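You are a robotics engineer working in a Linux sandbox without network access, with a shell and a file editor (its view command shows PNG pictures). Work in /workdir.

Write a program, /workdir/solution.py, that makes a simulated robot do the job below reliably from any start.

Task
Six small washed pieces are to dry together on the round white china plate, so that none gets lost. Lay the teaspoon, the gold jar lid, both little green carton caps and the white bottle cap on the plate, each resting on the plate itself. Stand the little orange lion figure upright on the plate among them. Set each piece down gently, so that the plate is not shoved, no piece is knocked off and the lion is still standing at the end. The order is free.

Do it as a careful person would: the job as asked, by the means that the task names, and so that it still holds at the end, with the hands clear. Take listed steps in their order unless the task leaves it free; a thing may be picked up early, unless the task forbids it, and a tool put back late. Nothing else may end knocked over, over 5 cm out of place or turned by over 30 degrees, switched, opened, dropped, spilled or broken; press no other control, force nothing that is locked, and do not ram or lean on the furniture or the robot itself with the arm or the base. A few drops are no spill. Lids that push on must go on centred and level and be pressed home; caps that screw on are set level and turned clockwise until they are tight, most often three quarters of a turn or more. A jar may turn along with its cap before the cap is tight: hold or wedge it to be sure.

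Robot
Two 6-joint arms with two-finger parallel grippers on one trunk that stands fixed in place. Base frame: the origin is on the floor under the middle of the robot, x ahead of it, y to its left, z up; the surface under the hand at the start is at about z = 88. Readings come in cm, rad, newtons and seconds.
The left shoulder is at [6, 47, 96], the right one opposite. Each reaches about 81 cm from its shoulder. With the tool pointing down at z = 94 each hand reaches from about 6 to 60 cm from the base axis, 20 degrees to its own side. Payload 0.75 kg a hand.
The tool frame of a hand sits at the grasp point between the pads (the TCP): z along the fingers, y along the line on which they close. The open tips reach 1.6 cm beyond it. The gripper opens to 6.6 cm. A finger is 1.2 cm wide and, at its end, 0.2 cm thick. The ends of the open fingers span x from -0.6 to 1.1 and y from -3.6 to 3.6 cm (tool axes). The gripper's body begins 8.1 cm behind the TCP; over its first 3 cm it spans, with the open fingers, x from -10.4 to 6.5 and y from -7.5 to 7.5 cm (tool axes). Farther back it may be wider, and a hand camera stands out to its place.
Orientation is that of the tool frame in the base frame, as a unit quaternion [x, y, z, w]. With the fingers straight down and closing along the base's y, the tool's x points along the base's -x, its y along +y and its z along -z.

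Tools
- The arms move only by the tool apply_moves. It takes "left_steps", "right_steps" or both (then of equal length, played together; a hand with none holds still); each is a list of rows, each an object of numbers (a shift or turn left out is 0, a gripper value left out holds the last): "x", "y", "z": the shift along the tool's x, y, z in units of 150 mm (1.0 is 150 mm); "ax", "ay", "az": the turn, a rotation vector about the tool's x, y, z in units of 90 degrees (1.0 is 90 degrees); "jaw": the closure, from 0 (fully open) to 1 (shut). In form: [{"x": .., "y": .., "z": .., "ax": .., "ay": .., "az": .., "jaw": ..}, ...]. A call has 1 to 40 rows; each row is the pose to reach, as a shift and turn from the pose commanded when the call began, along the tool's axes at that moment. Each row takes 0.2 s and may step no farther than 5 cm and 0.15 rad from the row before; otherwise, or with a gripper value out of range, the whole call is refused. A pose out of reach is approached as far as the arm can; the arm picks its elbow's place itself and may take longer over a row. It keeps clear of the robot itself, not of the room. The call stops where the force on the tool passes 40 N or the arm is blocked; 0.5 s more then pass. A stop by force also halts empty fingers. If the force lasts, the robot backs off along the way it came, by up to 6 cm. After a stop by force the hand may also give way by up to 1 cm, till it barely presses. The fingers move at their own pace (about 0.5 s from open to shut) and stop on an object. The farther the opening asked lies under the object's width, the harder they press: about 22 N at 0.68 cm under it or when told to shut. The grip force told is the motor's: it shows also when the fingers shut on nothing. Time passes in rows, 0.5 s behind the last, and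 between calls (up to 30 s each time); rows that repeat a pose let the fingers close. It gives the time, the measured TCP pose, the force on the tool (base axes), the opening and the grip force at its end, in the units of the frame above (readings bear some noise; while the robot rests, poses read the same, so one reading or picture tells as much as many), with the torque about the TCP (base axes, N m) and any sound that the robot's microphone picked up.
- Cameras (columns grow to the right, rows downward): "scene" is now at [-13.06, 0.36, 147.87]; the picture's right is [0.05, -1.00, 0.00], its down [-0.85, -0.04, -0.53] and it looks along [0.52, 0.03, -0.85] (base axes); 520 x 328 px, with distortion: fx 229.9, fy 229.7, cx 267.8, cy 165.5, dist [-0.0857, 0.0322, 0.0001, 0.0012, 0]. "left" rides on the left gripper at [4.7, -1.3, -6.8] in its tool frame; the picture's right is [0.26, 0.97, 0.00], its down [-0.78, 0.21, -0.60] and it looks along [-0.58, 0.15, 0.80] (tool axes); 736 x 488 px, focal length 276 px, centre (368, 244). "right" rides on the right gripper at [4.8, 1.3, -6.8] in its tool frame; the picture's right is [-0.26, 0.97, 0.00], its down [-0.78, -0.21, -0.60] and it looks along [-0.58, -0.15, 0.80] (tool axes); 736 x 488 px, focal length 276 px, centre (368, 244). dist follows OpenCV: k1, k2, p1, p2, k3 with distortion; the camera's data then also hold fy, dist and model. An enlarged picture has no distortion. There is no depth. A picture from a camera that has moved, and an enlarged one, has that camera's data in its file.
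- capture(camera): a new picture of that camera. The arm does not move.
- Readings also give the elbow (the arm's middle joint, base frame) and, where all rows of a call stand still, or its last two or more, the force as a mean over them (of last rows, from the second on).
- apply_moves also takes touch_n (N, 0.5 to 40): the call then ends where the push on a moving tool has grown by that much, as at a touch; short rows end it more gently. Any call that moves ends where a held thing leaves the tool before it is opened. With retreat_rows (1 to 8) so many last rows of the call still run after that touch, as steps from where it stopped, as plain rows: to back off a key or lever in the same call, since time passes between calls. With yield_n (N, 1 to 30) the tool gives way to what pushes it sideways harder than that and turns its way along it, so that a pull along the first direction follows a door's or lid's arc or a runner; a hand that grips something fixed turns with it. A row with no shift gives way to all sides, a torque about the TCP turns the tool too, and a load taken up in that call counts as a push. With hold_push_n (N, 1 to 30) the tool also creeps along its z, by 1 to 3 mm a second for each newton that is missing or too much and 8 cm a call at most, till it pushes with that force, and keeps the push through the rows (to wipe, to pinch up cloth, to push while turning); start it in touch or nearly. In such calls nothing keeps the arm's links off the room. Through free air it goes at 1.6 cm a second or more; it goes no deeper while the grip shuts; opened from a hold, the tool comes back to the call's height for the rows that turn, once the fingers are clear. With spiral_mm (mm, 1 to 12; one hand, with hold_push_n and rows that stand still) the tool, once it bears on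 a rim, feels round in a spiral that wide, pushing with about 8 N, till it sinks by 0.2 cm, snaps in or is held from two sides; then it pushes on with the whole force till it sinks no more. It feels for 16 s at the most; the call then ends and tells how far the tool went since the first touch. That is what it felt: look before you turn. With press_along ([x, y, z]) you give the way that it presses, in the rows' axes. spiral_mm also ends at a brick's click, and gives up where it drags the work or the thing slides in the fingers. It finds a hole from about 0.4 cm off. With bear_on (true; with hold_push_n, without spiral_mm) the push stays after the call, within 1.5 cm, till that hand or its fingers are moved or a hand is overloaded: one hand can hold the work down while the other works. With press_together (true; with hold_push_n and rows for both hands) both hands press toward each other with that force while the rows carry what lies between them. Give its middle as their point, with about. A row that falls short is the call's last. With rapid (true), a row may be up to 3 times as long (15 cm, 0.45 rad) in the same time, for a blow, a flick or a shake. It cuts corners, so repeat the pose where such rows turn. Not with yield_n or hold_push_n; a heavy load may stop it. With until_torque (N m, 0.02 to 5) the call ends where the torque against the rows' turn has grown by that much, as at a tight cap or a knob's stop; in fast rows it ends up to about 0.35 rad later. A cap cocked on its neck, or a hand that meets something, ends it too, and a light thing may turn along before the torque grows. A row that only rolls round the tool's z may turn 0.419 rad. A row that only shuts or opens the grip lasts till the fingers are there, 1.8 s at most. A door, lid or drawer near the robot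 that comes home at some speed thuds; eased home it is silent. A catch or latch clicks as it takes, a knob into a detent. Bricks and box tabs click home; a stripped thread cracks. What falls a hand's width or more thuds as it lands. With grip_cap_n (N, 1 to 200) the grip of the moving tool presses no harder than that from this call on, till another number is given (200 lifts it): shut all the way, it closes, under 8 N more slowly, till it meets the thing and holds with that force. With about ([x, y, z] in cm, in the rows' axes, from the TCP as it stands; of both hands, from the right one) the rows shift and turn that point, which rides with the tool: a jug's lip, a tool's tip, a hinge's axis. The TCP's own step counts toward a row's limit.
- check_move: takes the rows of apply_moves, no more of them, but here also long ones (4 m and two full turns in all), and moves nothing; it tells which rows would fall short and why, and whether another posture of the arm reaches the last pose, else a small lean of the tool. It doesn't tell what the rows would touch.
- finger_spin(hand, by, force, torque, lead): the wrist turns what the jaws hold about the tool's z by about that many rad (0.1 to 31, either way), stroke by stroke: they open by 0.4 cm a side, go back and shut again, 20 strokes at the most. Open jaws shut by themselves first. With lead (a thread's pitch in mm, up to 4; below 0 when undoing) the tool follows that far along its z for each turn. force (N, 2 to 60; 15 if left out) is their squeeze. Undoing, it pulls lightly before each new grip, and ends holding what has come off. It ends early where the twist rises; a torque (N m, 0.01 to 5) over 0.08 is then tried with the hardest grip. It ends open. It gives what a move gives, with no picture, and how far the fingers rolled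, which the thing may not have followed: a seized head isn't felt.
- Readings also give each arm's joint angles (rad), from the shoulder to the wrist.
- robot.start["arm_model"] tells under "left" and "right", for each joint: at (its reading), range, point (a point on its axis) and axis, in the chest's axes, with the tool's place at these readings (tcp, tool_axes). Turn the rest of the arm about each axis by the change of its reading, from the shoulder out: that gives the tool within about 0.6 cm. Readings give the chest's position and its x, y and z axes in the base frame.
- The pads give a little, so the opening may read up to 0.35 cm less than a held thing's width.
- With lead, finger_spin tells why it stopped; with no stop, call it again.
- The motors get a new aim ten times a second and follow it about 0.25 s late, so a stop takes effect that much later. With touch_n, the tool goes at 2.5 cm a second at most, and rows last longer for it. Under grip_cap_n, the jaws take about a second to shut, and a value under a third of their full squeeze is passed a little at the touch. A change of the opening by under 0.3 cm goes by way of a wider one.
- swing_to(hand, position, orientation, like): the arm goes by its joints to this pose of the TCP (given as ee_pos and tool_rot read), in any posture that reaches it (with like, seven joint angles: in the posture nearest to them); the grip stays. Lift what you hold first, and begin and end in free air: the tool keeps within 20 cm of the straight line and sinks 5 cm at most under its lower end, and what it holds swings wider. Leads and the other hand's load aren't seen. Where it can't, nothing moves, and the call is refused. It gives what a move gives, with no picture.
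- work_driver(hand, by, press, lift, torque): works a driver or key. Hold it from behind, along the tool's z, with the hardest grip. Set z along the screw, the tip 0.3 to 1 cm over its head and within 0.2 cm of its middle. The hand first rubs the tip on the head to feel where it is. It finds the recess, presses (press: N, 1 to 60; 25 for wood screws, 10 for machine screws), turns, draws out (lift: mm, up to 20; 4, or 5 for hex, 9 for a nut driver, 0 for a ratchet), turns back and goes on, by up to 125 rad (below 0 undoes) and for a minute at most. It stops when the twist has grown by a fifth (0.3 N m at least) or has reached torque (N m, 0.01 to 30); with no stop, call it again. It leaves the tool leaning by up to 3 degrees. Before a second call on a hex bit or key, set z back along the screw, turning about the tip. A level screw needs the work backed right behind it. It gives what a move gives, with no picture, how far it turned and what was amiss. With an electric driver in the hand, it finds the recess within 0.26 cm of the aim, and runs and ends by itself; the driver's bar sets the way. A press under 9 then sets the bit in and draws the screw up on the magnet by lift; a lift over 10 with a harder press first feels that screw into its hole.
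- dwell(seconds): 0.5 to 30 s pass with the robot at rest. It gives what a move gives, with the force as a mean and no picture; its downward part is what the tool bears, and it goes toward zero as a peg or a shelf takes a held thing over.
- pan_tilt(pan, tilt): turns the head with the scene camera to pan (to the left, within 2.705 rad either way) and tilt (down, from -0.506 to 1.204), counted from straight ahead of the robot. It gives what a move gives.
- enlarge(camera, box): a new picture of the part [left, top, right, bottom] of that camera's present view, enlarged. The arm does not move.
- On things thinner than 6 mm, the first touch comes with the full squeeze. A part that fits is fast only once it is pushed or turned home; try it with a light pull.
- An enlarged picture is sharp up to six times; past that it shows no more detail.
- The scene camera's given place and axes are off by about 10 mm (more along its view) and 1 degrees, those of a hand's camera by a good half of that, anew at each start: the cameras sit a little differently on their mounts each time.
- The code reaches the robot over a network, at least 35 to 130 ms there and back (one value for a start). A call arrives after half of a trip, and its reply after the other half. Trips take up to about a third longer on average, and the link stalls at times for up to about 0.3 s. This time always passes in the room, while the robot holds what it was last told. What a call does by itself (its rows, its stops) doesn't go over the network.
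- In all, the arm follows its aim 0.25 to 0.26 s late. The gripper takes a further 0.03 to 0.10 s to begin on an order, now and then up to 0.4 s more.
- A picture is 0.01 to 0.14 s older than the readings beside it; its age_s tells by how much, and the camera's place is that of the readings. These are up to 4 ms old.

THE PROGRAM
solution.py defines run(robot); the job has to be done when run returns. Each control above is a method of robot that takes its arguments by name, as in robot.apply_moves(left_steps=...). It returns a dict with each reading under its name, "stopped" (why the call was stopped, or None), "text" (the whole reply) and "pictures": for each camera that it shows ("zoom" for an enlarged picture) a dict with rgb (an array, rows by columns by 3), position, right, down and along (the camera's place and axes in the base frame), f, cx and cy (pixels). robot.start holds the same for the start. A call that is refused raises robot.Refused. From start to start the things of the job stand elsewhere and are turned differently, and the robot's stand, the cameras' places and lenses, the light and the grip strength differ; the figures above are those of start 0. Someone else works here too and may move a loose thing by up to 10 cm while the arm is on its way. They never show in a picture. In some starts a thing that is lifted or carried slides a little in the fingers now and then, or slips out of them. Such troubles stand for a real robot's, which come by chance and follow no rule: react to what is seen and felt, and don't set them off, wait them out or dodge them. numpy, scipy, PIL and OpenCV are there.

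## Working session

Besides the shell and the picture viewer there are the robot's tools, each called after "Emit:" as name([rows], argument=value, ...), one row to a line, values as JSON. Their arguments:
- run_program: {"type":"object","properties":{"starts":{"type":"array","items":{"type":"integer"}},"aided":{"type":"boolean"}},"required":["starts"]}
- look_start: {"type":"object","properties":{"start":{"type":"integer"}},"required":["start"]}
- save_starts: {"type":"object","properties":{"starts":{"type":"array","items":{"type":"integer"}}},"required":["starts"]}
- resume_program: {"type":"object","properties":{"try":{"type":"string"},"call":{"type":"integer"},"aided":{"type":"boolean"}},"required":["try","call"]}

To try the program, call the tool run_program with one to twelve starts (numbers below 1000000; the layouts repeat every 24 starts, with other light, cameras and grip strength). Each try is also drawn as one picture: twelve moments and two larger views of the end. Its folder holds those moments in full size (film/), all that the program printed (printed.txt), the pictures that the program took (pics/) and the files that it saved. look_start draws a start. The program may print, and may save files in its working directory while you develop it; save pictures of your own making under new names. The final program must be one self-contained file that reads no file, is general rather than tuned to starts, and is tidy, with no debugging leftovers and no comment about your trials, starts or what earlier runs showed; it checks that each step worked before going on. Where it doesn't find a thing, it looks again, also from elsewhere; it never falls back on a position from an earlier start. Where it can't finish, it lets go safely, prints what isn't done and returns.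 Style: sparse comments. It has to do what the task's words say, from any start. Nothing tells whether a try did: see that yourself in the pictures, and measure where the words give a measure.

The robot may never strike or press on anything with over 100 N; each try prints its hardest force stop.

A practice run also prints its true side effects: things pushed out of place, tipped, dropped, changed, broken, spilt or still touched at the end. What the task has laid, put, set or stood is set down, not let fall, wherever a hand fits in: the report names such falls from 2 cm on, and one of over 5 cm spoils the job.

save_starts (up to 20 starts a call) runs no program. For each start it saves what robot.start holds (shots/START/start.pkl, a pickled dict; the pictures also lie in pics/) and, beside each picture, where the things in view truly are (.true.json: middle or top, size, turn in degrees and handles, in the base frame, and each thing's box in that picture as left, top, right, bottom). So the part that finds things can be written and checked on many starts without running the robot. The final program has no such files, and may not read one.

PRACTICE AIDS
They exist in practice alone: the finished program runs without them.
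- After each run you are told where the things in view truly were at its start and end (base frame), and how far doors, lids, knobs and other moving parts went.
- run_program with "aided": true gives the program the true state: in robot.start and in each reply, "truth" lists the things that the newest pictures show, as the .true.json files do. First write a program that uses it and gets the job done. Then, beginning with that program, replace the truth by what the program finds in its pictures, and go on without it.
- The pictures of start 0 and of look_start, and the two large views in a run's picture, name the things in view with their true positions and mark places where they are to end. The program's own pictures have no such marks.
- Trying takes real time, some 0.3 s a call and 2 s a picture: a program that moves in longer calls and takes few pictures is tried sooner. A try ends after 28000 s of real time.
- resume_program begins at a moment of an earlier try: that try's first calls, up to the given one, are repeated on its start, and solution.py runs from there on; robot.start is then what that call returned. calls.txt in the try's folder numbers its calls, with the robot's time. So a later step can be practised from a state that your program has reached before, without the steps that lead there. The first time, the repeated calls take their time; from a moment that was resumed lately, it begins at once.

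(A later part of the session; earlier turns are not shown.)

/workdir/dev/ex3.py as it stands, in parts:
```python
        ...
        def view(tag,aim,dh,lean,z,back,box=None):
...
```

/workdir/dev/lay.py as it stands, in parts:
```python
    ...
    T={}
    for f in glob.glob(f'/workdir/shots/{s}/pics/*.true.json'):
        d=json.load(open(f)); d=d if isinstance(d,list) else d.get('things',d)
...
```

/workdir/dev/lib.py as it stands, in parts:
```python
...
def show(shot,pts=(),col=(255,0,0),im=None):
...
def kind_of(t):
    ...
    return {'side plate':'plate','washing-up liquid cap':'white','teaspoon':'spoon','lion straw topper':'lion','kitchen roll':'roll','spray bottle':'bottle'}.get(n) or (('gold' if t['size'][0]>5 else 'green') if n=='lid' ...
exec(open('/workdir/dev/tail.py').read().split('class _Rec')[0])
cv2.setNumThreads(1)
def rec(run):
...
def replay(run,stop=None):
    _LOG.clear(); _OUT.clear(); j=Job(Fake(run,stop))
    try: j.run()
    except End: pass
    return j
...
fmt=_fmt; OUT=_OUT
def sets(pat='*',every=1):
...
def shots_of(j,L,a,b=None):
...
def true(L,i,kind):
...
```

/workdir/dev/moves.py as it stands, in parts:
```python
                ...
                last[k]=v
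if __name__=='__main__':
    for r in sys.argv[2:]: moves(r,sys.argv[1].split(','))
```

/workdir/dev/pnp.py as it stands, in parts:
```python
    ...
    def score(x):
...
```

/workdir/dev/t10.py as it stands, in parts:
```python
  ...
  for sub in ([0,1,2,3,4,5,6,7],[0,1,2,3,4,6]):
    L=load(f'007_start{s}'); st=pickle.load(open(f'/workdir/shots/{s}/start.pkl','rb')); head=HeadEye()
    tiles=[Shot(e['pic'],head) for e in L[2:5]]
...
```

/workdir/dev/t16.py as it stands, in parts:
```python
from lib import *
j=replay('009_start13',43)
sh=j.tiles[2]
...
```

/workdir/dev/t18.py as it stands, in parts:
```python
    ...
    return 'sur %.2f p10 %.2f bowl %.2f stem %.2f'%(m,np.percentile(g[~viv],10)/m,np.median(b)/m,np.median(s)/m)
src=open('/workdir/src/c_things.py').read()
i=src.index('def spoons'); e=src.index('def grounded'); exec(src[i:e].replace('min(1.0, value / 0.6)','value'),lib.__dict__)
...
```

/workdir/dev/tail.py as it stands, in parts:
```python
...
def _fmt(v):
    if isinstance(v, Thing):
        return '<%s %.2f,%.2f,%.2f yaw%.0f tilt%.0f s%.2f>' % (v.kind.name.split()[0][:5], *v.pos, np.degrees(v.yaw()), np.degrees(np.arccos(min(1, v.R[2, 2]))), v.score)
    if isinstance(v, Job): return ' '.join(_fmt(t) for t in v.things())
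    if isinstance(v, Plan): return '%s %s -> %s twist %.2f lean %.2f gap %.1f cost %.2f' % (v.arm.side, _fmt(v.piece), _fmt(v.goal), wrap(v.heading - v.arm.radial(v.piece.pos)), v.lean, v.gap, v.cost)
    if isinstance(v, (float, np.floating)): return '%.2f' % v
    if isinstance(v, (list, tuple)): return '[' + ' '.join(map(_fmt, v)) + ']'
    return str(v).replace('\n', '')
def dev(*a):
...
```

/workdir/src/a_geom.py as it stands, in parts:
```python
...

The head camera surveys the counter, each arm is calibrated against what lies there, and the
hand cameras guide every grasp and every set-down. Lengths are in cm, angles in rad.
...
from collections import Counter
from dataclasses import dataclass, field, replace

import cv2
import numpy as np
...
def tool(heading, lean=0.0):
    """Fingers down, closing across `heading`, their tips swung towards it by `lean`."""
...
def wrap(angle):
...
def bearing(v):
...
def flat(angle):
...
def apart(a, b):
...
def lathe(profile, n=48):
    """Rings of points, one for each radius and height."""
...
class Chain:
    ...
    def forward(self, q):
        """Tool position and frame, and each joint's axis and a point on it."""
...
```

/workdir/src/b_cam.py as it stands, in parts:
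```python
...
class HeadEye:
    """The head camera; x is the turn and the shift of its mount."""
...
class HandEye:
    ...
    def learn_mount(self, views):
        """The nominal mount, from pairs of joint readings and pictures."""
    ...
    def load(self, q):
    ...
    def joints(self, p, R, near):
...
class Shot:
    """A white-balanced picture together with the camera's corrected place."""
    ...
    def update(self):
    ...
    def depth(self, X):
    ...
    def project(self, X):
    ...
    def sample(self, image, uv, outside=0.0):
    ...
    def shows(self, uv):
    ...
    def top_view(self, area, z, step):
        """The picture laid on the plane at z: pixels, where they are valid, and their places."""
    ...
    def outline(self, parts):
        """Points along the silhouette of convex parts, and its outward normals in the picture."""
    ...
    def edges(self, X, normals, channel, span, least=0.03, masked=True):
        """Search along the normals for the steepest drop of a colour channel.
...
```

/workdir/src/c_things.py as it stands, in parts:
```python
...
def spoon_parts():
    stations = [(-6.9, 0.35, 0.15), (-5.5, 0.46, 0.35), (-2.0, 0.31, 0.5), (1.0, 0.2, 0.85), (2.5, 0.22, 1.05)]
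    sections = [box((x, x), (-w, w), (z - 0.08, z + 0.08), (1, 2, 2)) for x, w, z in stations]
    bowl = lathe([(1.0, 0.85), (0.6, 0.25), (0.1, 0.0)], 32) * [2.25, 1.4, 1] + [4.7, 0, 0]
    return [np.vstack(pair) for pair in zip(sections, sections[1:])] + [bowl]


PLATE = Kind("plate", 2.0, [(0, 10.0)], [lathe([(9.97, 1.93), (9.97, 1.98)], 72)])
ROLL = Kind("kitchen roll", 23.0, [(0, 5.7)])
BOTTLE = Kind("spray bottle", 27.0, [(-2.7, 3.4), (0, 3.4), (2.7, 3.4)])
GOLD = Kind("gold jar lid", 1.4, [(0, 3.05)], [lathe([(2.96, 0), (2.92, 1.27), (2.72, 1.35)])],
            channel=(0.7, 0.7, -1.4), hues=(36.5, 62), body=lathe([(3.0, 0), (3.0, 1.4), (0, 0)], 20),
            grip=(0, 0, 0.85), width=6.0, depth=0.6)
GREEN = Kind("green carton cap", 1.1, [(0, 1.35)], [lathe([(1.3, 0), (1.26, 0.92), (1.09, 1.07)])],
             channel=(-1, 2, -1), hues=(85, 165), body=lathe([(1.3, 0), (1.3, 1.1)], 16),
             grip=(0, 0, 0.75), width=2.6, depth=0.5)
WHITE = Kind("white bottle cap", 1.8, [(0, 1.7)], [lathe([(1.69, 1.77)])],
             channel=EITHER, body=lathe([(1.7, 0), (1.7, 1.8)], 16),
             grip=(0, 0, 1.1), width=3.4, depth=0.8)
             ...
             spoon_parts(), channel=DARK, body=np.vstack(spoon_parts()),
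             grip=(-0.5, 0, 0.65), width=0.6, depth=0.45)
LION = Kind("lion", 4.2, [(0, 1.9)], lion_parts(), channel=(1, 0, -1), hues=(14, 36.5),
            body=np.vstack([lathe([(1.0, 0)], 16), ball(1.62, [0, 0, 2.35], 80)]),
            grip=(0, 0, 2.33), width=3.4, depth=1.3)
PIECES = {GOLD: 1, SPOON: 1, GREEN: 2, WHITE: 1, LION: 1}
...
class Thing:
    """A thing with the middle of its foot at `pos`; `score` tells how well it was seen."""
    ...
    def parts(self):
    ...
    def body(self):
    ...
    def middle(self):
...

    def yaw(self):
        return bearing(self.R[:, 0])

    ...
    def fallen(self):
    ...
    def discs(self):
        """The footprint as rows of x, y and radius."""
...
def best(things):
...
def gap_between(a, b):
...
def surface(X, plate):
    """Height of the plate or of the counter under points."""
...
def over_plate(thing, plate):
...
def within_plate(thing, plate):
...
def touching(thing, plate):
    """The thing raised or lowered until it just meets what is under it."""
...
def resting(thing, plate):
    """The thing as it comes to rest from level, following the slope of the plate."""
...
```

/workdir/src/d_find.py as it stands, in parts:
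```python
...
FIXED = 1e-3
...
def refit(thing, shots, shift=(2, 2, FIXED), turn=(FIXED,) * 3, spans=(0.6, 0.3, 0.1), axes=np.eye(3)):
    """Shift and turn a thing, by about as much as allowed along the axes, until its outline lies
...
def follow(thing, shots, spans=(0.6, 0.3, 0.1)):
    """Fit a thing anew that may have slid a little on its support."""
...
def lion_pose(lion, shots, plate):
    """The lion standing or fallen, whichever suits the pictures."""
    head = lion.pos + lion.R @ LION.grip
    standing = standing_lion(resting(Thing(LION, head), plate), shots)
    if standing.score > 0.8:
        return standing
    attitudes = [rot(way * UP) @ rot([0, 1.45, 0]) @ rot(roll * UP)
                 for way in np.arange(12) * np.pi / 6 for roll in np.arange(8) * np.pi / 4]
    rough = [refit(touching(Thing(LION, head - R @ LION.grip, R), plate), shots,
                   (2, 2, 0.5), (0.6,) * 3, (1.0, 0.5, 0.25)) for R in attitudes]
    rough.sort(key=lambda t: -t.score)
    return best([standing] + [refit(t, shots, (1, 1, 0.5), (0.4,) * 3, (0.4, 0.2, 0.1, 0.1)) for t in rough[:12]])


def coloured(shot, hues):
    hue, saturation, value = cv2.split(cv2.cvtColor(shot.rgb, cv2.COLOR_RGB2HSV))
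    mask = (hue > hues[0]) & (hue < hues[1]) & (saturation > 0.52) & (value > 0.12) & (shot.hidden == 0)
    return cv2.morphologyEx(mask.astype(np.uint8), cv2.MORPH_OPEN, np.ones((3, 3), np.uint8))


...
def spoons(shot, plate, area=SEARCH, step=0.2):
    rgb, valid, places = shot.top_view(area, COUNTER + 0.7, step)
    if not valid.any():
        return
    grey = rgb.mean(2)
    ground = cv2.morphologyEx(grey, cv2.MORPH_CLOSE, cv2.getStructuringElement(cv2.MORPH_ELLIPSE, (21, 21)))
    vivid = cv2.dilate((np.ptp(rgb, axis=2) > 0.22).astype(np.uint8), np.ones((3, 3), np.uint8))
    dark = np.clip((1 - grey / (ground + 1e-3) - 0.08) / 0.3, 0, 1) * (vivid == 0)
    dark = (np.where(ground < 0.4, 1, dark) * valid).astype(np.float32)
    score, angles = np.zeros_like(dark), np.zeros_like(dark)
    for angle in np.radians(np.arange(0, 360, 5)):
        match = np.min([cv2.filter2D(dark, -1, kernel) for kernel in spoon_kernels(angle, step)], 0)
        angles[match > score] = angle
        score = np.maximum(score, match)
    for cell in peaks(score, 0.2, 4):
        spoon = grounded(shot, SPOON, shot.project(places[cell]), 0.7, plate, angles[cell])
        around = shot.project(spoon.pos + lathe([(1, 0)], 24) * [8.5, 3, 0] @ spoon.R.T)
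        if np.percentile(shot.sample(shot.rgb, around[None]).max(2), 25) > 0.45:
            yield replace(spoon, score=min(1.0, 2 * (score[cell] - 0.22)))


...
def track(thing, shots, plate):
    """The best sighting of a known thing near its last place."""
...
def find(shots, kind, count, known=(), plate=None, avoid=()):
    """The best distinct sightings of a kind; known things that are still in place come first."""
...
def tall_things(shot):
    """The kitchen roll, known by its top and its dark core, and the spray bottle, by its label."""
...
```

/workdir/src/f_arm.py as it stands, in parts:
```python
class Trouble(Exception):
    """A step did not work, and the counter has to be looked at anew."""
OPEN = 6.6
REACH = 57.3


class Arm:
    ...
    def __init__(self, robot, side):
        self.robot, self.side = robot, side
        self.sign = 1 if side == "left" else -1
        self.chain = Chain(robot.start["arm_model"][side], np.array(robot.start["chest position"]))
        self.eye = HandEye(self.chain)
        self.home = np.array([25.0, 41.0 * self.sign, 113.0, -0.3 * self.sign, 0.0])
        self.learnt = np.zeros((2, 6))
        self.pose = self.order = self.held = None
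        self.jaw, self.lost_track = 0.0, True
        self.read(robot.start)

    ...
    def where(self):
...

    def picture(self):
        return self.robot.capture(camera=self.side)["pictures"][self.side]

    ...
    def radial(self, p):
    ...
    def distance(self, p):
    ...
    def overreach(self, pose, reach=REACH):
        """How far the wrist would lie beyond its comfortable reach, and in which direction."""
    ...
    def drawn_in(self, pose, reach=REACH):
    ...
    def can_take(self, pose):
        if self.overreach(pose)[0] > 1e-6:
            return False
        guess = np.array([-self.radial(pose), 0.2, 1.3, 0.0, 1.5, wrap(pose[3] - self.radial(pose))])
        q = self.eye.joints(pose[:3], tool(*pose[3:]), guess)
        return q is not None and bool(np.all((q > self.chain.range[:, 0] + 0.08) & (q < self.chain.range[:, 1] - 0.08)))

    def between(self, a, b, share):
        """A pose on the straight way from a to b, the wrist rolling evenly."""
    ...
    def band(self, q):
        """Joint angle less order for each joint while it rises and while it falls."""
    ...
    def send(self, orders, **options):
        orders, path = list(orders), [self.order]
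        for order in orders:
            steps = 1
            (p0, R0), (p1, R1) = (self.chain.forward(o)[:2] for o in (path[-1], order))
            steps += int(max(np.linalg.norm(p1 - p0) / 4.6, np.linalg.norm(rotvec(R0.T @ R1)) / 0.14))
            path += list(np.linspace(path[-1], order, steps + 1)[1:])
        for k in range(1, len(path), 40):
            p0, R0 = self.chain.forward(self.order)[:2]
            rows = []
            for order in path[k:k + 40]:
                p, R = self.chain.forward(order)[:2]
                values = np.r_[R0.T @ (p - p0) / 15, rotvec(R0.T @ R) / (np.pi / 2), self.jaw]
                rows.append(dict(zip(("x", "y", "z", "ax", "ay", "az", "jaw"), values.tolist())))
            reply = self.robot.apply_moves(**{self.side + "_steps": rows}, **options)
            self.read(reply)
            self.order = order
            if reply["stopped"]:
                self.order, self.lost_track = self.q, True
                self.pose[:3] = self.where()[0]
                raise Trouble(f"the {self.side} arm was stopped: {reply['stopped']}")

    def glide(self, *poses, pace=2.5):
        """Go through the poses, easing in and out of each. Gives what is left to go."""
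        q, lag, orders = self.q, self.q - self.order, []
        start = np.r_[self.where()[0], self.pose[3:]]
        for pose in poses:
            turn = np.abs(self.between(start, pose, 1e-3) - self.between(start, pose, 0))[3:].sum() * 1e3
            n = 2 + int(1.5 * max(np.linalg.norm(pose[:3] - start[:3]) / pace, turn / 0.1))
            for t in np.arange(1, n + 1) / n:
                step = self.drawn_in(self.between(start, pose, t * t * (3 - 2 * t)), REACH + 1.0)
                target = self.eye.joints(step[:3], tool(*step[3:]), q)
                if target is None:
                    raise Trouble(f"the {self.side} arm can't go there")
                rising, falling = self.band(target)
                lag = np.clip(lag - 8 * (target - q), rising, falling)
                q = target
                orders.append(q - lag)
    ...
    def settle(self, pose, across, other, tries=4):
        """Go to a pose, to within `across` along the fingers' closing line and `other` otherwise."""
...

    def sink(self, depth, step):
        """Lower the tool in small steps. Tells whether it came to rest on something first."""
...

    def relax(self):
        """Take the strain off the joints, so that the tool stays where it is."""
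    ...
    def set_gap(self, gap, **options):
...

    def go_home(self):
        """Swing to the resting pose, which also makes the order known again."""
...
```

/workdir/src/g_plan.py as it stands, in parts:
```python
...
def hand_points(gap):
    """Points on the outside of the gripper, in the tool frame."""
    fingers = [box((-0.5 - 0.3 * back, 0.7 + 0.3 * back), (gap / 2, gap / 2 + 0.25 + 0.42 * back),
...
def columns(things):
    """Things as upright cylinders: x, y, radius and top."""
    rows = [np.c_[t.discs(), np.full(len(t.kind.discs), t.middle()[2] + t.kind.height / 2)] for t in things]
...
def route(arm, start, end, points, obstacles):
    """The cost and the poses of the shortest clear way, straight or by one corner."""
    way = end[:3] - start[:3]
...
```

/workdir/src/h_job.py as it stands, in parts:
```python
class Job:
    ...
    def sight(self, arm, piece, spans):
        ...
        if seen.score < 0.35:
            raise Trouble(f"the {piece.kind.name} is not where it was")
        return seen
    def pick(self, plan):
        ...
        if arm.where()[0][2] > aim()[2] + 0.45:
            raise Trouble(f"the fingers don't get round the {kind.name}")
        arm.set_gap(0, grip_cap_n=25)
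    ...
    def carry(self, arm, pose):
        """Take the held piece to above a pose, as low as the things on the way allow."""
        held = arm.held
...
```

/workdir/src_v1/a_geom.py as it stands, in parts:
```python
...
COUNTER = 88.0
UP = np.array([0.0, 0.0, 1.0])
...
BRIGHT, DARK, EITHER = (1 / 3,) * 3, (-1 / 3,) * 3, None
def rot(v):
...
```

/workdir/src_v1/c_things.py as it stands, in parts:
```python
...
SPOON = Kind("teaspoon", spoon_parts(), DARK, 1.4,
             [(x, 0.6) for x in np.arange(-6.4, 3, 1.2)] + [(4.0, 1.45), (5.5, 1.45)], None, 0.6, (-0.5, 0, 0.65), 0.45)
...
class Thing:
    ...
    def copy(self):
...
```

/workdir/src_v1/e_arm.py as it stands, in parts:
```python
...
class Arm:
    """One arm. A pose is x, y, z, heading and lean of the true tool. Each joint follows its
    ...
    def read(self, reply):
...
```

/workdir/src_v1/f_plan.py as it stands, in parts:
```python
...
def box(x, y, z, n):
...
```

```bash
cd /workdir/dev; cat >> lib.py <<'E'
class Rig:
    def __init__(s,run):
        st,s.L=rec(run); c=pickle.load(open(f'/workdir/dev/cal_{run}.pkl','rb')); s.head=HeadEye(); s.head.x=c[0]
        r=type('R',(),dict(start=st)); s.arms=[Arm(r,h) for h in('left','right')]
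        for a,v in zip(s.arms,c[1:]): a.eye.x,a.eye.offset,a.eye.bias,a.eye.frame=v
E
cat > t24.py <<'E'
from lib import *
ims=[]
for run,idx in (('009_start7',(69,71,77)),('009_start4',(68,70,76)),('009_start16',(70,72,78))):
    j=Rig(run); S=dict(shots_of(j,j.L,60,80))
    for i in idx:
        s=S[i]; t=true(j.L,i,'spoon'); th=Thing(SPOON,np.r_[t['centre'][:2],t['centre'][2]-0.6],rot(UP*np.radians(t['yaw'])))
        f=follow(th,[s],(0.9,0.5,0.25,0.1)); tr=track(th,[s],None)
        print(run,i,t['centre'],t['yaw'],t['tilt'],fmt(f),fmt(tr))
        im=show(s,s.project(s.outline(f.parts())[0]),(255,0,0)); c=s.project(th.middle())
        x=int(np.clip(c[0]-210,0,736-420)); y=int(np.clip(c[1]-190,0,488-340)); ims.append(im[y:y+340,x:x+420])
cv2.imwrite('/workdir/m1.png',np.vstack([np.hstack(ims[k:k+3]) for k in (0,3,6)])[...,::-1])
E
python t24.py
```

```text
009_start7 69 [33.9, -30.6, 88.7] 20.0 0 <teasp 34.63,-30.34,88.10 yaw21 tilt0 s0.70> <teasp 33.90,-30.60,88.10 yaw20 tilt0 s0.00>
009_start7 71 [33.9, -30.6, 88.7] 20.0 0 <teasp 34.65,-30.31,88.10 yaw20 tilt0 s0.59> <teasp 33.90,-30.60,88.10 yaw20 tilt0 s0.00>
009_start7 77 [49.1, -0.2, 92.0] 40.0 4 <teasp 48.32,-1.13,91.40 yaw39 tilt0 s0.56> <teasp 49.10,-0.20,91.40 yaw40 tilt0 s0.00>
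009_start4 68 [32.1, -22.8, 88.7] -110.0 0 <teasp 32.50,-22.77,88.10 yaw-109 tilt0 s0.49> <teasp 32.10,-22.80,88.10 yaw-110 tilt0 s0.00>
009_start4 70 [32.1, -22.8, 88.7] -110.0 0 <teasp 32.53,-22.68,88.10 yaw-109 tilt0 s0.62> <teasp 32.10,-22.80,88.10 yaw-110 tilt0 s0.00>
009_start4 76 [27.5, 2.9, 92.0] -109.0 0 <teasp 28.04,2.99,91.40 yaw-110 tilt0 s0.71> <teasp 32.70,0.50,88.00 yaw-155 tilt0 s0.02>
009_start16 70 [27.4, -27.2, 88.7] -96.0 0 <teasp 27.48,-27.47,88.10 yaw-96 tilt0 s0.52> <teasp 28.00,-23.80,88.00 yaw-95 tilt0 s0.21>
009_start16 72 [27.4, -27.2, 88.7] -96.0 0 <teasp 27.51,-27.42,88.10 yaw-97 tilt0 s0.53> <teasp 28.00,-21.80,88.00 yaw-95 tilt0 s0.12>
009_start16 78 [35.0, 3.2, 92.0] -179.0 4 <teasp 34.59,2.69,91.40 yaw176 tilt0 s0.31> <teasp 35.00,3.20,91.40 yaw-179 tilt0 s0.00>
```

View /workdir/m1.png

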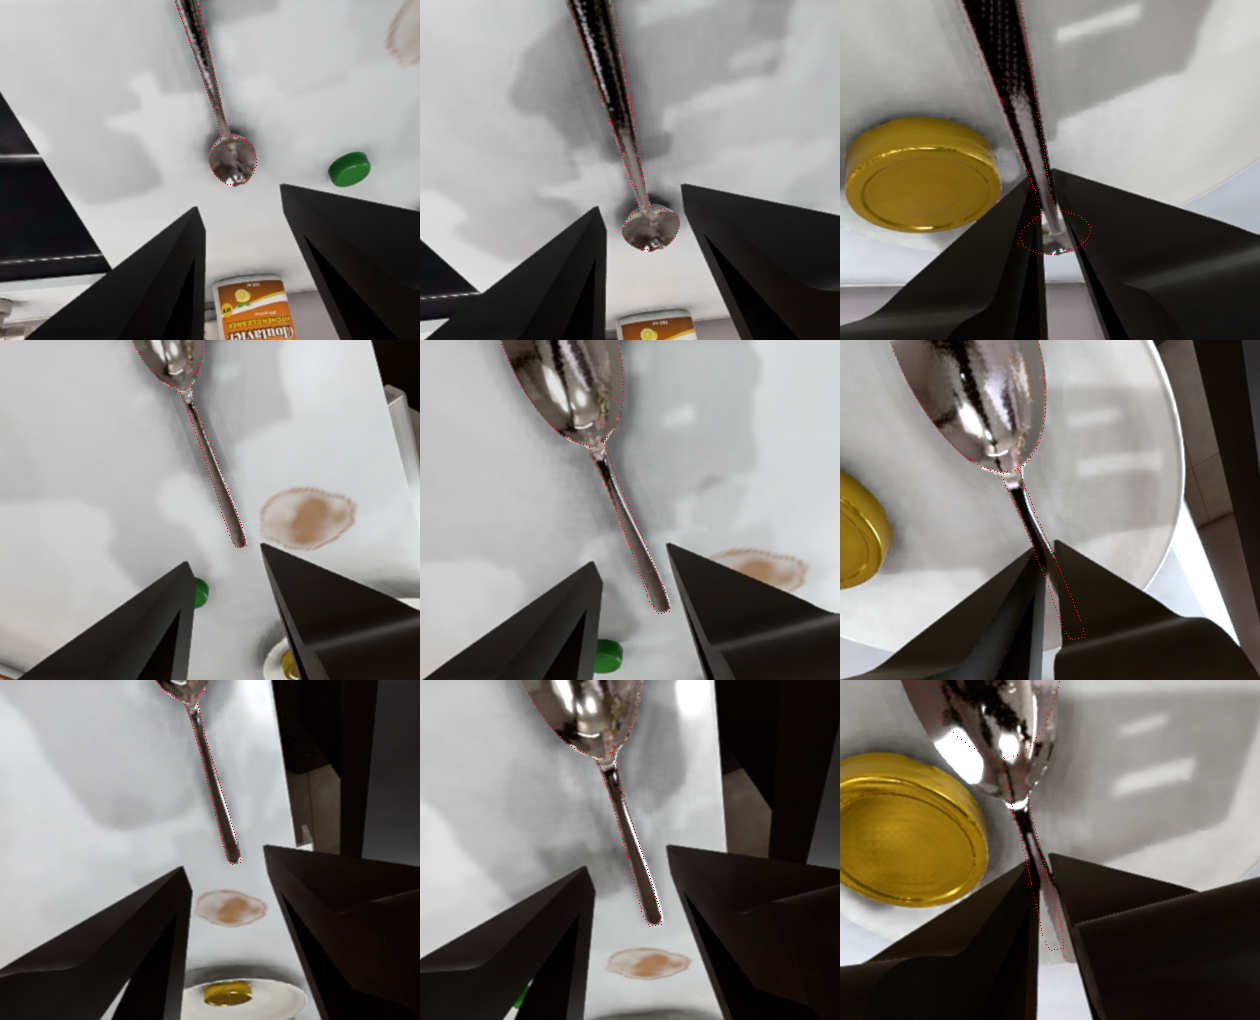

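```bash
cd /workdir/dev; cat > t25.py <<'E'
from lib import *
def parts_of(v):
    st=v[:18].reshape(6,3); cx,a,b,zr,egg,slope,r2,z2=v[18:]
    sec=[box((x,x),(-w,w),(z-0.07,z+0.07),(1,2,2)) for x,w,z in st]
    B=lathe([(1.0,zr),(r2,z2),(0.1,0)],32); B[:,1]*=1-egg*B[:,0]; B[:,2]+=slope*B[:,0]*B[:,2]; B=B*[a,b,1]+[cx,0,0]
    return [np.vstack(p) for p in zip(sec,sec[1:])]+[B]
v0=np.r_[np.ravel([(-6.9,.2,.15),(-6.3,.42,.25),(-5,.46,.35),(-2,.31,.5),(1,.2,.85),(2.5,.22,1.05)]),4.7,2.25,1.4,.85,0,0,.6,.25]
sp=np.r_[np.tile([.2,.2,.3],6),.4,.4,.3,.3,.3,.3,.2,.1]
G=[]
for run,idx in (('009_start7',(69,71)),('009_start4',(68,70)),('009_start16',(70,72)),('009_start13',())):
    j=Rig(run); S=dict(shots_of(j,j.L,8,80)); t=true(j.L,42,'spoon'); th=Thing(SPOON,np.r_[t['centre'][:2],88],rot(UP*np.radians(t['yaw'])))
    V=[S[i] for i in idx]+[s for i,s in S.items() if i<39 and s.q is not None and 1<s.depth(th.pos)<32 and s.shows(s.project(th.pos)[None,None])[0,0]]
    th=follow(th,V,(0.9,0.5,0.25,0.1)); print(run,len(V),fmt(th),t['centre']); G.append((th,V))
def sd(s,parts,uv):
    d=[]
    for p in parts:
        p=p[s.depth(p)>1]
        if len(p)<4: continue
        u=s.project(p); r=u[cv2.convexHull(u.astype(np.float32),returnPoints=False).ravel()]; e=np.roll(r,-1,0)-r; n=e[:,::-1]*[1,-1]/(np.linalg.norm(e,axis=1)[:,None]+1e-9)
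        d.append((uv@n.T-(n*r).sum(1)).max(1))
    return np.min(d,0)
x=np.r_[v0,np.zeros(3*len(G))]; x0=x.copy(); SP=np.r_[sp,np.tile([.3,.3,.03],len(G))]
def world(x,k):
    th=G[k][0]; d=x[26+3*k:29+3*k]; R=rot(d[2]*UP)@th.R
    return [th.pos+[d[0],d[1],0]+p@R.T for p in parts_of(x[:26])]
for span in (0.35,0.25,0.15,0.1):
    E=[]
    for k,(th,V) in enumerate(G):
        for s in V:
            px=np.clip(span*s.f/s.depth(th.pos),2,30); X,uv,n,c=s.edges(*s.outline(world(x,k)),DARK,px)
            if len(X)>5: E.append((k,s,uv))
    def f(x):
        W=[world(x,k) for k in range(len(G))]
        return np.r_[np.hstack([sd(s,W[k],uv) for k,s,uv in E])*0.7,1.0*(x-x0)/SP]
    r=least_squares(f,x,loss='soft_l1',f_scale=0.7,diff_step=None,max_nfev=8); x=r.x; print(span,len(r.fun),np.median(abs(r.fun)))
print(x[:18].reshape(6,3),x[18:26],x[26:])
SPOON.parts=parts_of(x[:26])
for th,V in G: print([round(follow(th,[s],(0.5,0.25,0.1)).score,2) for s in V],fmt(follow(th,V)))
E
python t25.py
```

```text
009_start7 4 <teasp 34.66,-30.32,88.00 yaw21 tilt0 s0.42> [33.9, -30.6, 88.7]
009_start4 4 <teasp 32.55,-22.69,88.00 yaw-109 tilt0 s0.44> [32.1, -22.8, 88.7]
009_start16 5 <teasp 27.54,-27.41,88.00 yaw-97 tilt0 s0.45> [27.4, -27.2, 88.7]
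009_start13 4 <teasp 42.44,-34.51,88.00 yaw-3 tilt0 s0.36> [42.2, -34.2, 88.7]
0.35 1932 0.5409024920872134
0.25 2017 0.5253547006009881
0.15 1931 0.47392154556942495
0.1 1875 0.43875275725709456
[[-6.99  0.32  0.18]
 [-6.34  0.46  0.23]
 [-4.72  0.29  0.27]
 [-1.99  0.22  0.83]
 [ 1.14  0.14  1.35]
 [ 2.29  0.17  1.36]] [ 4.76  2.31  1.37  1.05  0.09 -0.1   0.32  0.29] [-0.11  0.02 -0.01 -0.07 -0.09 -0.   -0.05 -0.12  0.   -0.12  0.16  0.01]
[np.float64(0.7), np.float64(0.74), np.float64(0.56), np.float64(0.75)] <teasp 34.55,-30.30,88.00 yaw20 tilt0 s0.63>
[np.float64(0.65), np.float64(0.75), np.float64(0.67), np.float64(0.72)] <teasp 32.49,-22.77,88.00 yaw-110 tilt0 s0.67>
[np.float64(0.81), np.float64(0.82), np.float64(0.55), np.float64(0.58), np.float64(0.67)] <teasp 27.49,-27.53,88.00 yaw-97 tilt0 s0.61>
[np.float64(0.6), np.float64(0.66), np.float64(0.72), np.float64(0.65)] <teasp 42.32,-34.36,88.00 yaw-2 tilt0 s0.61>
```

```bash
cd /workdir/dev; python - <<'E'
import re
p='/workdir/src/c_things.py'; s=open(p).read()
s=s.replace('''    stations = [(-6.9, 0.35, 0.15), (-5.5, 0.46, 0.35), (-2.0, 0.31, 0.5), (1.0, 0.2, 0.85), (2.5, 0.22, 1.05)]
    sections = [box((x, x), (-w, w), (z - 0.08, z + 0.08), (1, 2, 2)) for x, w, z in stations]
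    bowl = lathe([(1.0, 0.85), (0.6, 0.25), (0.1, 0.0)], 32) * [2.25, 1.4, 1] + [4.7, 0, 0]
''','''    stations = [(-7.0, 0.32, 0.13), (-6.3, 0.46, 0.2), (-4.7, 0.3, 0.3),
                (-2.0, 0.22, 0.83), (1.1, 0.15, 1.33), (2.4, 0.17, 1.33)]
    sections = [box((x, x), (-w, w), (z - 0.07, z + 0.07), (1, 2, 2)) for x, w, z in stations]
    bowl = lathe([(1.0, 1.05), (0.5, 0.35), (0.1, 0.0)], 32)
    bowl[:, 1:] *= 1 - 0.1 * bowl[:, :1]
    bowl = bowl * [2.3, 1.37, 1] + [4.75, 0, 0]
''')
s=s.replace("grip=(-0.5, 0, 0.65), width=0.6, depth=0.45)","grip=(-0.3, 0, 1.1), width=0.5, depth=0.8)")
open(p,'w').write(s)
p='/workdir/src/d_find.py'; s=open(p).read()
s=s.replace("shot.top_view(area, COUNTER + 0.7, step)","shot.top_view(area, COUNTER + 0.9, step)").replace("shot.project(places[cell]), 0.7, plate","shot.project(places[cell]), 0.9, plate")
open(p,'w').write(s)
E
cat > t26.py <<'E'
from lib import *
for run,idx in (('009_start7',(69,71,77)),('009_start4',(68,70,76)),('009_start16',(70,72,78))):
    j=Rig(run); S=dict(shots_of(j,j.L,60,80))
    for i in idx:
        s=S[i]; t=true(j.L,i,'spoon'); th=Thing(SPOON,np.r_[t['centre'][:2],t['centre'][2]-0.7],rot(UP*np.radians(t['yaw'])))
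        if i==idx[2]:
            p,R=s.hand; 
            f=refit(th,[s],(0.5,0.5,0.4),(0.03,0.2,0.1),(0.8,0.4,0.2,0.1),tool(bearing(-R[:,0]))); print('   held',t['centre'],t['tilt'],fmt(f)); continue
        f=follow(th,[s],(0.9,0.5,0.25,0.1))
        print(run,i,t['centre'],t['yaw'],fmt(f),[('%.1f/%.2f'%(apart(g.pos,f.pos),g.score)) for g in (follow(replace(f,pos=f.pos+d*f.R[:,0]),[s],(0.9,0.5,0.25,0.1)) for d in (-4,-2.5,-1.5,1.5,2.5,4))])
for name,k,shots,T in sets('009*'):
    t=[t for t in T if kind_of(t)=='spoon'][0]; pl=find(shots[1:],PLATE,1)[0]; f=find(shots[1:],SPOON,1,(),pl)[0]; g=follow(f,shots[1:]); pt=[t for t in T if kind_of(t)=='plate'][0]
    off=pl.pos[:2]-pt['centre'][:2]; c=np.array(t['centre'][:2])+off
    print(name,k,'templ',(f.pos[:2]-c)@f.R[:2,:2],'%.2f'%f.score,'follow',(g.pos[:2]-c)@f.R[:2,:2],'%.2f'%g.score)
E
python t26.py
```

```text
009_start7 69 [33.9, -30.6, 88.7] 20.0 <teasp 34.57,-30.30,88.00 yaw20 tilt0 s0.74> ['3.6/0.20', '0.1/0.64', '0.0/0.74', '0.0/0.74', '1.5/0.46', '3.8/0.35']
009_start7 71 [33.9, -30.6, 88.7] 20.0 <teasp 34.64,-30.29,88.00 yaw20 tilt0 s0.69> ['3.8/0.38', '0.0/0.69', '0.0/0.70', '0.0/0.70', '2.3/0.50', '3.6/0.32']
   held [49.1, -0.2, 92.0] 4 <teasp 48.44,-0.91,91.95 yaw40 tilt6 s0.89>
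009_start4 68 [32.1, -22.8, 88.7] -110.0 <teasp 32.47,-22.81,88.00 yaw-110 tilt0 s0.63> ['4.0/0.25', '1.8/0.26', '0.8/0.35', '0.0/0.64', '1.5/0.58', '3.0/0.26']
009_start4 70 [32.1, -22.8, 88.7] -110.0 <teasp 32.49,-22.77,88.00 yaw-110 tilt0 s0.73> ['4.0/0.20', '2.6/0.21', '0.8/0.33', '1.5/0.49', '1.5/0.49', '2.1/0.41']
   held [27.5, 2.9, 92.0] 0 <teasp 27.96,2.86,91.22 yaw-111 tilt1 s0.79>
009_start16 70 [27.4, -27.2, 88.7] -96.0 <teasp 27.46,-27.53,88.00 yaw-97 tilt0 s0.82> ['3.2/0.08', '2.0/0.36', '1.1/0.46', '0.0/0.83', '0.1/0.79', '3.1/0.31']
009_start16 72 [27.4, -27.2, 88.7] -96.0 <teasp 27.48,-27.53,88.00 yaw-97 tilt0 s0.78> ['4.1/0.16', '2.8/0.11', '1.0/0.42', '0.0/0.79', '0.1/0.61', '0.7/0.60']
   held [35.0, 3.2, 92.0] 4 <teasp 36.21,2.70,91.42 yaw179 tilt33 s0.39>
009_start13 4 templ [-0.54  0.21] 1.00 follow [-0.02 -0.04] 0.72
009_start13 62 templ [-0.56  0.23] 1.00 follow [-0.02 -0.04] 0.71
009_start13 87 templ [-0.55  0.23] 1.00 follow [-0.01 -0.04] 0.71
009_start13 113 templ [-0.55  0.22] 1.00 follow [-0.01 -0.05] 0.73
009_start13 138 templ [-0.51  0.18] 1.00 follow [ 0.03 -0.08] 0.73
009_start13 163 templ [-0.51  0.18] 1.00 follow [ 0.03 -0.08] 0.73
009_start16 4 templ [-0.49 -0.72] 1.00 follow [-0.02 -0.33] 0.85
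009_start16 64 templ [-0.51 -0.74] 1.00 follow [-0.11 -0.38] 0.82
009_start16 89 templ [ 0.48 -0.04] 1.00 follow [0.06 0.01] 0.68
009_start16 115 templ [0.35 0.06] 1.00 follow [0.08 0.02] 0.64
009_start16 140 templ [ 0.47 -0.03] 1.00 follow [0.41 0.  ] 0.52
009_start16 164 templ [0.95 0.05] 0.79 follow [0.74 0.08] 0.55
009_start16 190 templ [0.95 0.05] 0.71 follow [0.71 0.06] 0.54
009_start4 4 templ [-0.56 -0.54] 1.00 follow [-0.3  -0.15] 0.57
009_start4 62 templ [-0.36 -0.49] 1.00 follow [-0.34 -0.18] 0.53
009_start4 86 templ [ 0.05 -0.56] 0.82 follow [ 0.08 -0.12] 0.76
009_start4 111 templ [ 0.04 -0.56] 0.81 follow [ 0.07 -0.11] 0.72
009_start4 137 templ [ 0.04 -0.46] 0.87 follow [-0.03 -0.03] 0.63
009_start4 162 templ [-0.14 -0.49] 0.82 follow [ 0.03 -0.36] 0.44
009_start4 188 templ [-0.15 -0.49] 0.82 follow [ 0.09 -0.44] 0.45
009_start7 4 templ [-0.37  0.31] 1.00 follow [ 0.08 -0.1 ] 0.60
009_start7 63 templ [-0.37  0.29] 1.00 follow [ 0.1  -0.16] 0.65
009_start7 89 templ [-0.7   0.58] 1.00 follow [-0.21  0.48] 0.44
009_start7 114 templ [-0.87  0.49] 1.00 follow [-0.64  0.32] 0.42
009_start7 140 templ [-0.7   0.46] 1.00 follow [-0.29  0.43] 0.44
009_start7 166 templ [-0.45  0.38] 1.00 follow [-0.16  0.3 ] 0.46
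009_start7 191 templ [-0.45  0.4 ] 1.00 follow [-0.16  0.33] 0.51
```

```bash
cd /workdir/dev; python - <<'E'
p='/workdir/src/d_find.py'; s=open(p).read()
s=s.replace("            yield replace(spoon, score=min(1.0, 2 * (score[cell] - 0.22)))","            yield replace(follow(spoon, [shot]), score=min(1.0, 2 * (score[cell] - 0.22)))")
open(p,'w').write(s)
p='/workdir/src/a_geom.py'; s=open(p).read()
s=s.replace("from dataclasses import dataclass, field, replace\n","from dataclasses import dataclass, field, replace\nfrom functools import lru_cache\n")
open(p,'w').write(s)
p='/workdir/src/f_arm.py'; s=open(p).read()
s=s.replace("REACH = 57.3\n","REACH, STRETCH = 57.3, 58.5\n")
s=s.replace("t * t * (3 - 2 * t)), REACH + 1.0)","t * t * (3 - 2 * t)), STRETCH)")
a=s.index("    def sink("); b=s.index("    def relax(")
s=s[:a]+'''    def sink(self, z, step):
        """Lower the tool to a height in small steps, or until it comes to rest on something.
        Gives how much is left to go."""
        lag, R, q, least = self.q - self.order, tool(*self.pose[3:]), self.q, 0.0
        self.pose[2] = self.where()[0][2]
        stall = max(0.35, self.distance(self.pose) ** 2 / 5500)
        for aim in [*np.arange(self.pose[2] - step, z + 0.05, -step), z, z - 0.15]:
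            target = self.eye.joints(np.r_[self.pose[:2], aim], R, q)
            if target is None or self.pose[2] < z + 0.1:
                break
            rising, falling = self.band(target)
            lag, q = np.clip(lag - 30 * (target - q), np.minimum(rising, lag), np.maximum(falling, lag)), target
            self.send([q - lag] * 2)
            self.pose[2] = self.where()[0][2]
            dev('sink', self.side, aim - z, self.pose[2] - z)  # dev
            least = min(least, self.pose[2] - aim)
            if self.pose[2] - aim > least + stall:
                break
        return self.pose[2] - z

'''+s[b:]
s=s.replace('''        orders, path = list(orders), [self.order]
        for order in orders:
            steps = 1
            (p0, R0), (p1, R1) = (self.chain.forward(o)[:2] for o in (path[-1], order))
            steps += int(''','''        path = [self.order]
        for order in orders:
            (p0, R0), (p1, R1) = (self.chain.forward(o)[:2] for o in (path[-1], order))
            steps = 1 + int(''')
s=s.replace('''                self.pose[:3] = self.where()[0]
                raise Trouble''','''                self.pose = self.measured()
                raise Trouble''')
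s=s.replace('''    def picture(self):''','''    def measured(self):
        p, R = self.where()
        heading = bearing(R[:, 1]) - np.pi / 2
        return np.r_[p, heading, np.arctan2(R[:, 2] @ flat(heading), -R[2, 2])]

    def picture(self):''')
open(p,'w').write(s)
E
cat > /workdir/src/g_scene.py <<'E'


SURE = 0.62


class Scene:
    """What is known to be on the counter, and the head camera that watches it.
    Pieces that are out of sight stay in `unseen`, so that the arms still keep clear of them."""

    def __init__(self, robot):
        self.robot, self.eye = robot, HeadEye()
        self.plate = self.view = self.overview = None
        self.tall, self.pieces, self.unseen, self.tiles = [], [], [], []
        self.dropped = set()

    def things(self, but=None):
        return [t for t in [self.plate] + self.tall + self.pieces + self.unseen if t not in (None, but)]

    def aim(self, pan, tilt):
        self.robot.pan_tilt(pan=pan, tilt=tilt)
        self.view = Shot(self.robot.capture(camera="scene")["pictures"]["scene"], self.eye)

    def zoom(self, x, y, top):
        uv = self.view.project(box(x, y, (COUNTER, top), (2, 2, 2)))
        middle = (uv.min(0) + uv.max(0)) / 2
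        half = (np.ptp(uv, axis=0) / self.view.size).max() * self.view.size / 2
        frame = np.r_[np.maximum(middle - half, 0), np.minimum(middle + half, self.view.size)]
        return Shot(self.robot.enlarge(camera="scene", box=frame.tolist())["pictures"]["zoom"], self.eye)

    def zoom_on(self, place, half):
        return self.zoom(place[0] + [-half, half], place[1] + [-half, half], COUNTER + 2)

    def look(self):
        self.overview = self.zoom((24, 70), (-38, 42), COUNTER + 27)
        self.tiles = [self.zoom((21, 70), (y - 20, y + 20), COUNTER + 2) for y in (28, 0, -27)]
        self.recognise()

    def recognise(self, close_shots=()):
        shots = self.tiles + list(close_shots)
        tall = tall_things(self.overview)
        self.tall = tall + [t for t in self.tall if all(t.kind is not u.kind for u in tall)]
        self.plate = next(iter(find(shots, PLATE, 1, [self.plate] if self.plate else [])), None)
        known, self.pieces, self.unseen = self.pieces + self.unseen, [], []
        for kind, count in PIECES.items():
            before = [t for t in known if t.kind is kind]
            found = find(shots, kind, count, before, self.plate, self.tall)
            gone = [t for t in before if all(apart(t.middle(), u.middle()) > 2.0 for u in found)]
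            self.pieces += found
            self.unseen += [replace(t, score=0.0) for t in gone[:count - sum(t.score > SURE for t in found)]]
        dev('seen', self)  # dev

    def complete(self):
        return self.plate is not None and sum(t.score > SURE for t in self.pieces) == sum(PIECES.values())

    def landmarks(self):
        return [t for t in self.pieces + [self.plate] if t and t.kind in (GREEN, WHITE, GOLD, PLATE) and t.score > SURE]

    def follow_plate(self, shots):
        """Find the plate anew, and take what lies on it along. Gives how far it has moved."""
        found = find(shots, PLATE, 1, [self.plate])
        if not found:
            raise Trouble("the plate is out of sight")
        shift = found[0].pos - self.plate.pos
        laid = [t for t in self.pieces + self.unseen if over_plate(t, self.plate)]
        self.plate = found[0]
        for piece in laid:
            piece.pos = piece.pos + shift
        if np.linalg.norm(shift) > 1.5 and any(track(t, shots, self.plate).score < SURE for t in laid):
            raise Trouble("the plate has been moved")
        return shift

    def done(self, piece):
        least = 0.2 if piece.kind in self.dropped else -0.7
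        return (self.plate is not None and within_plate(piece, self.plate) and not piece.fallen()
                and all(gap_between(piece, t) > least for t in self.pieces if t is not piece))

    def undone(self):
        """The names of the pieces that are not seen to be where they belong."""
        return [kind.name for kind, count in PIECES.items()
                for _ in range(count - sum(t.kind is kind and self.done(t) for t in self.pieces))]

    def bare(self, thing):
        """Whether there is plain, free counter under and around a thing."""
        X = np.vstack([np.r_[x, y, COUNTER] + lathe([(0.5 * r, 0), (r + 1.5, 0), (r + 3, 0)], 10)
                       for x, y, r in thing.discs()])
        return (any(shot.sample(shot.rgb, shot.project(X)[None]).min() > 0.4 for shot in self.tiles)
                and all(gap_between(thing, t) > 3 for t in self.things()))
E
rm /workdir/src/g_plan.py /workdir/src/h_job.py
cat > /workdir/src/h_plan.py <<'E'


LEANS = (0.0, 0.15, 0.3, 0.4, 0.5, 0.58, 0.65, 0.72)
STEEP_LEANS = (-0.75, -0.6, -0.45, 0.0, 0.3, 0.5, 0.72, 0.88)
TWISTS = np.arange(-1.8, 1.81, 0.3)
TRAVEL = COUNTER + 7.0
BLOCKED = 100.0
PALM = np.vstack([box((-3.3, 3.3), (-7.5, 7.5), (-10, -7.5), (3, 9, 2)),
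                  box((4.4, 6.6), (-2.6, 2.6), (-9.2, -6.6), (3, 5, 2)),
                  box((-10.5, -4), (-2.3, 2.3), (-13.5, -9.7), (4, 3, 2)),
                  box((-3.2, 3.2), (-3.2, 3.2), (-24, -12), (2, 2, 4))])


@lru_cache(maxsize=64)
def hand_points(gap):
    """Points on the outside of the gripper, in the tool frame."""
    fingers = [box((-0.45 - 0.3 * back, 0.7 + 0.3 * back), (gap / 2, gap / 2 + 0.25 + 0.42 * back),
                   (1.6 - back,) * 2, (3, 2, 1)) for back in (0, 0.6, 1.2, 2, 3, 4, 5, 6, 7.5)]
    return np.vstack(fingers + [f * [1, -1, 1] for f in fingers] + [PALM])


def columns(things):
    """Things as upright cylinders: x, y, radius and top."""
    rows = [np.c_[t.discs(), np.full(len(t.kind.discs), t.top())] for t in things]
    return np.vstack(rows + [np.zeros((1, 4))])


def clearance(points, poses, obstacles):
    X = np.vstack([pose[:3] + points @ tool(*pose[3:]).T for pose in poses])
    beside = np.hypot(X[:, :1] - obstacles[:, 0], X[:, 1:2] - obstacles[:, 1]) - obstacles[:, 2]
    over = X[:, 2:] - obstacles[:, 3]
    tall = obstacles[:, 3] > TRAVEL
    return (np.maximum(beside, over) - 0.7 * tall).min()


def tip_height(pose):
    return pose[2] - 1.6 * np.cos(pose[4]) - max(0.7 * np.sin(pose[4]), -0.45 * np.sin(pose[4]))


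def raised(pose, rise):
    return pose + [0, 0, rise, 0, 0]


def at_height(pose, tips):
    return raised(pose, tips - tip_height(pose))


def around(arm, thing):
    return arm.radial(thing.pos) + TWISTS


def in_hand(thing, p, R):
    return Thing(thing.kind, R.T @ (thing.pos - p), R.T @ thing.R)


def in_room(held, p, R):
    return Thing(held.kind, p + R @ held.pos, R @ held.R)


class Site:
    """The surroundings of a place where a piece is taken up or set down."""

    def __init__(self, piece, others):
        self.plate = next((t for t in others if t.kind is PLATE and over_plate(piece, t)), None)
        self.obstacles = columns(t for t in others if t is not self.plate)

    def lift(self, pose, gap):
        """How far a pose has to be raised for the hand to clear what is under it."""
        X = pose[:3] + hand_points(gap) @ tool(*pose[3:]).T
        return max(0.0, (surface(X, self.plate) + 0.25 - X[:, 2]).max())

    def room(self, arm, pose, gap):
        return clearance(hand_points(gap), [pose, arm.drawn_in(raised(pose, 3.5), STRETCH)], self.obstacles)

    def effort(self, arm, pose, gap):
        """How awkward a pose is; over BLOCKED where the hand would touch something or can't reach."""
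        room = self.room(arm, pose, gap)
        excess = max(0.0, 0.1 - room) + max(0.0, arm.overreach(raised(pose, 1.0))[0]) / 3
        return (0.3 * wrap(pose[3] - arm.radial(pose)) ** 2 + 2 * max(0.0, 1.2 - room) ** 2 + abs(pose[4])
                + BLOCKED * (1 + excess) * (excess > 0))

    def grasp_pose(self, piece, heading, lean, gap):
        p = piece.grip() - tool(heading, lean) @ [0.15, 0, 1.6 - piece.kind.depth]
        pose = np.r_[p, heading, lean]
        return raised(pose, self.lift(pose, gap))

    def release_gap(self, arm, pose, width):
        gaps = (min(OPEN, width + slack) for slack in (2.0, 1.5, 1.0))
        return next((gap for gap in gaps if self.room(arm, pose, gap) > 0.3 and self.lift(pose, gap) < 0.15),
                    min(OPEN, width + 0.8))


@dataclass
class Plan:
    """An arm takes a piece from a pose, with the fingers `gap` apart, to its goal."""
    cost: float
    arm: Arm
    piece: Thing
    pose: np.ndarray
    gap: float
    goal: Thing = None


def easiest(arm, options):
    """The cheapest of the pairs of cost and pose that the arm's joints allow."""
    return next(((cost, pose) for cost, pose in sorted(options, key=lambda option: option[0])
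                 if arm.can_take(arm.drawn_in(pose))), (np.inf, None))


def grasps(arm, piece, others):
    """The easiest clear grasp of a piece for each lean, and from each end if it is long."""
    site, way, plans = Site(piece, others), piece.way(), []
    sides = [around(arm, piece)] if way is None else [[way], [way + np.pi]]
    for lean, headings in itertools.product(STEEP_LEANS if piece.fallen() else LEANS, sides):
        for slack in (2.0, 1.0):
            gap = min(OPEN, piece.kind.width + slack)
            poses = [site.grasp_pose(piece, heading, lean, gap) for heading in headings]
            options = [(site.effort(arm, pose, gap), pose) for pose in poses if tip_height(pose) < piece.grip()[2] - 0.2]
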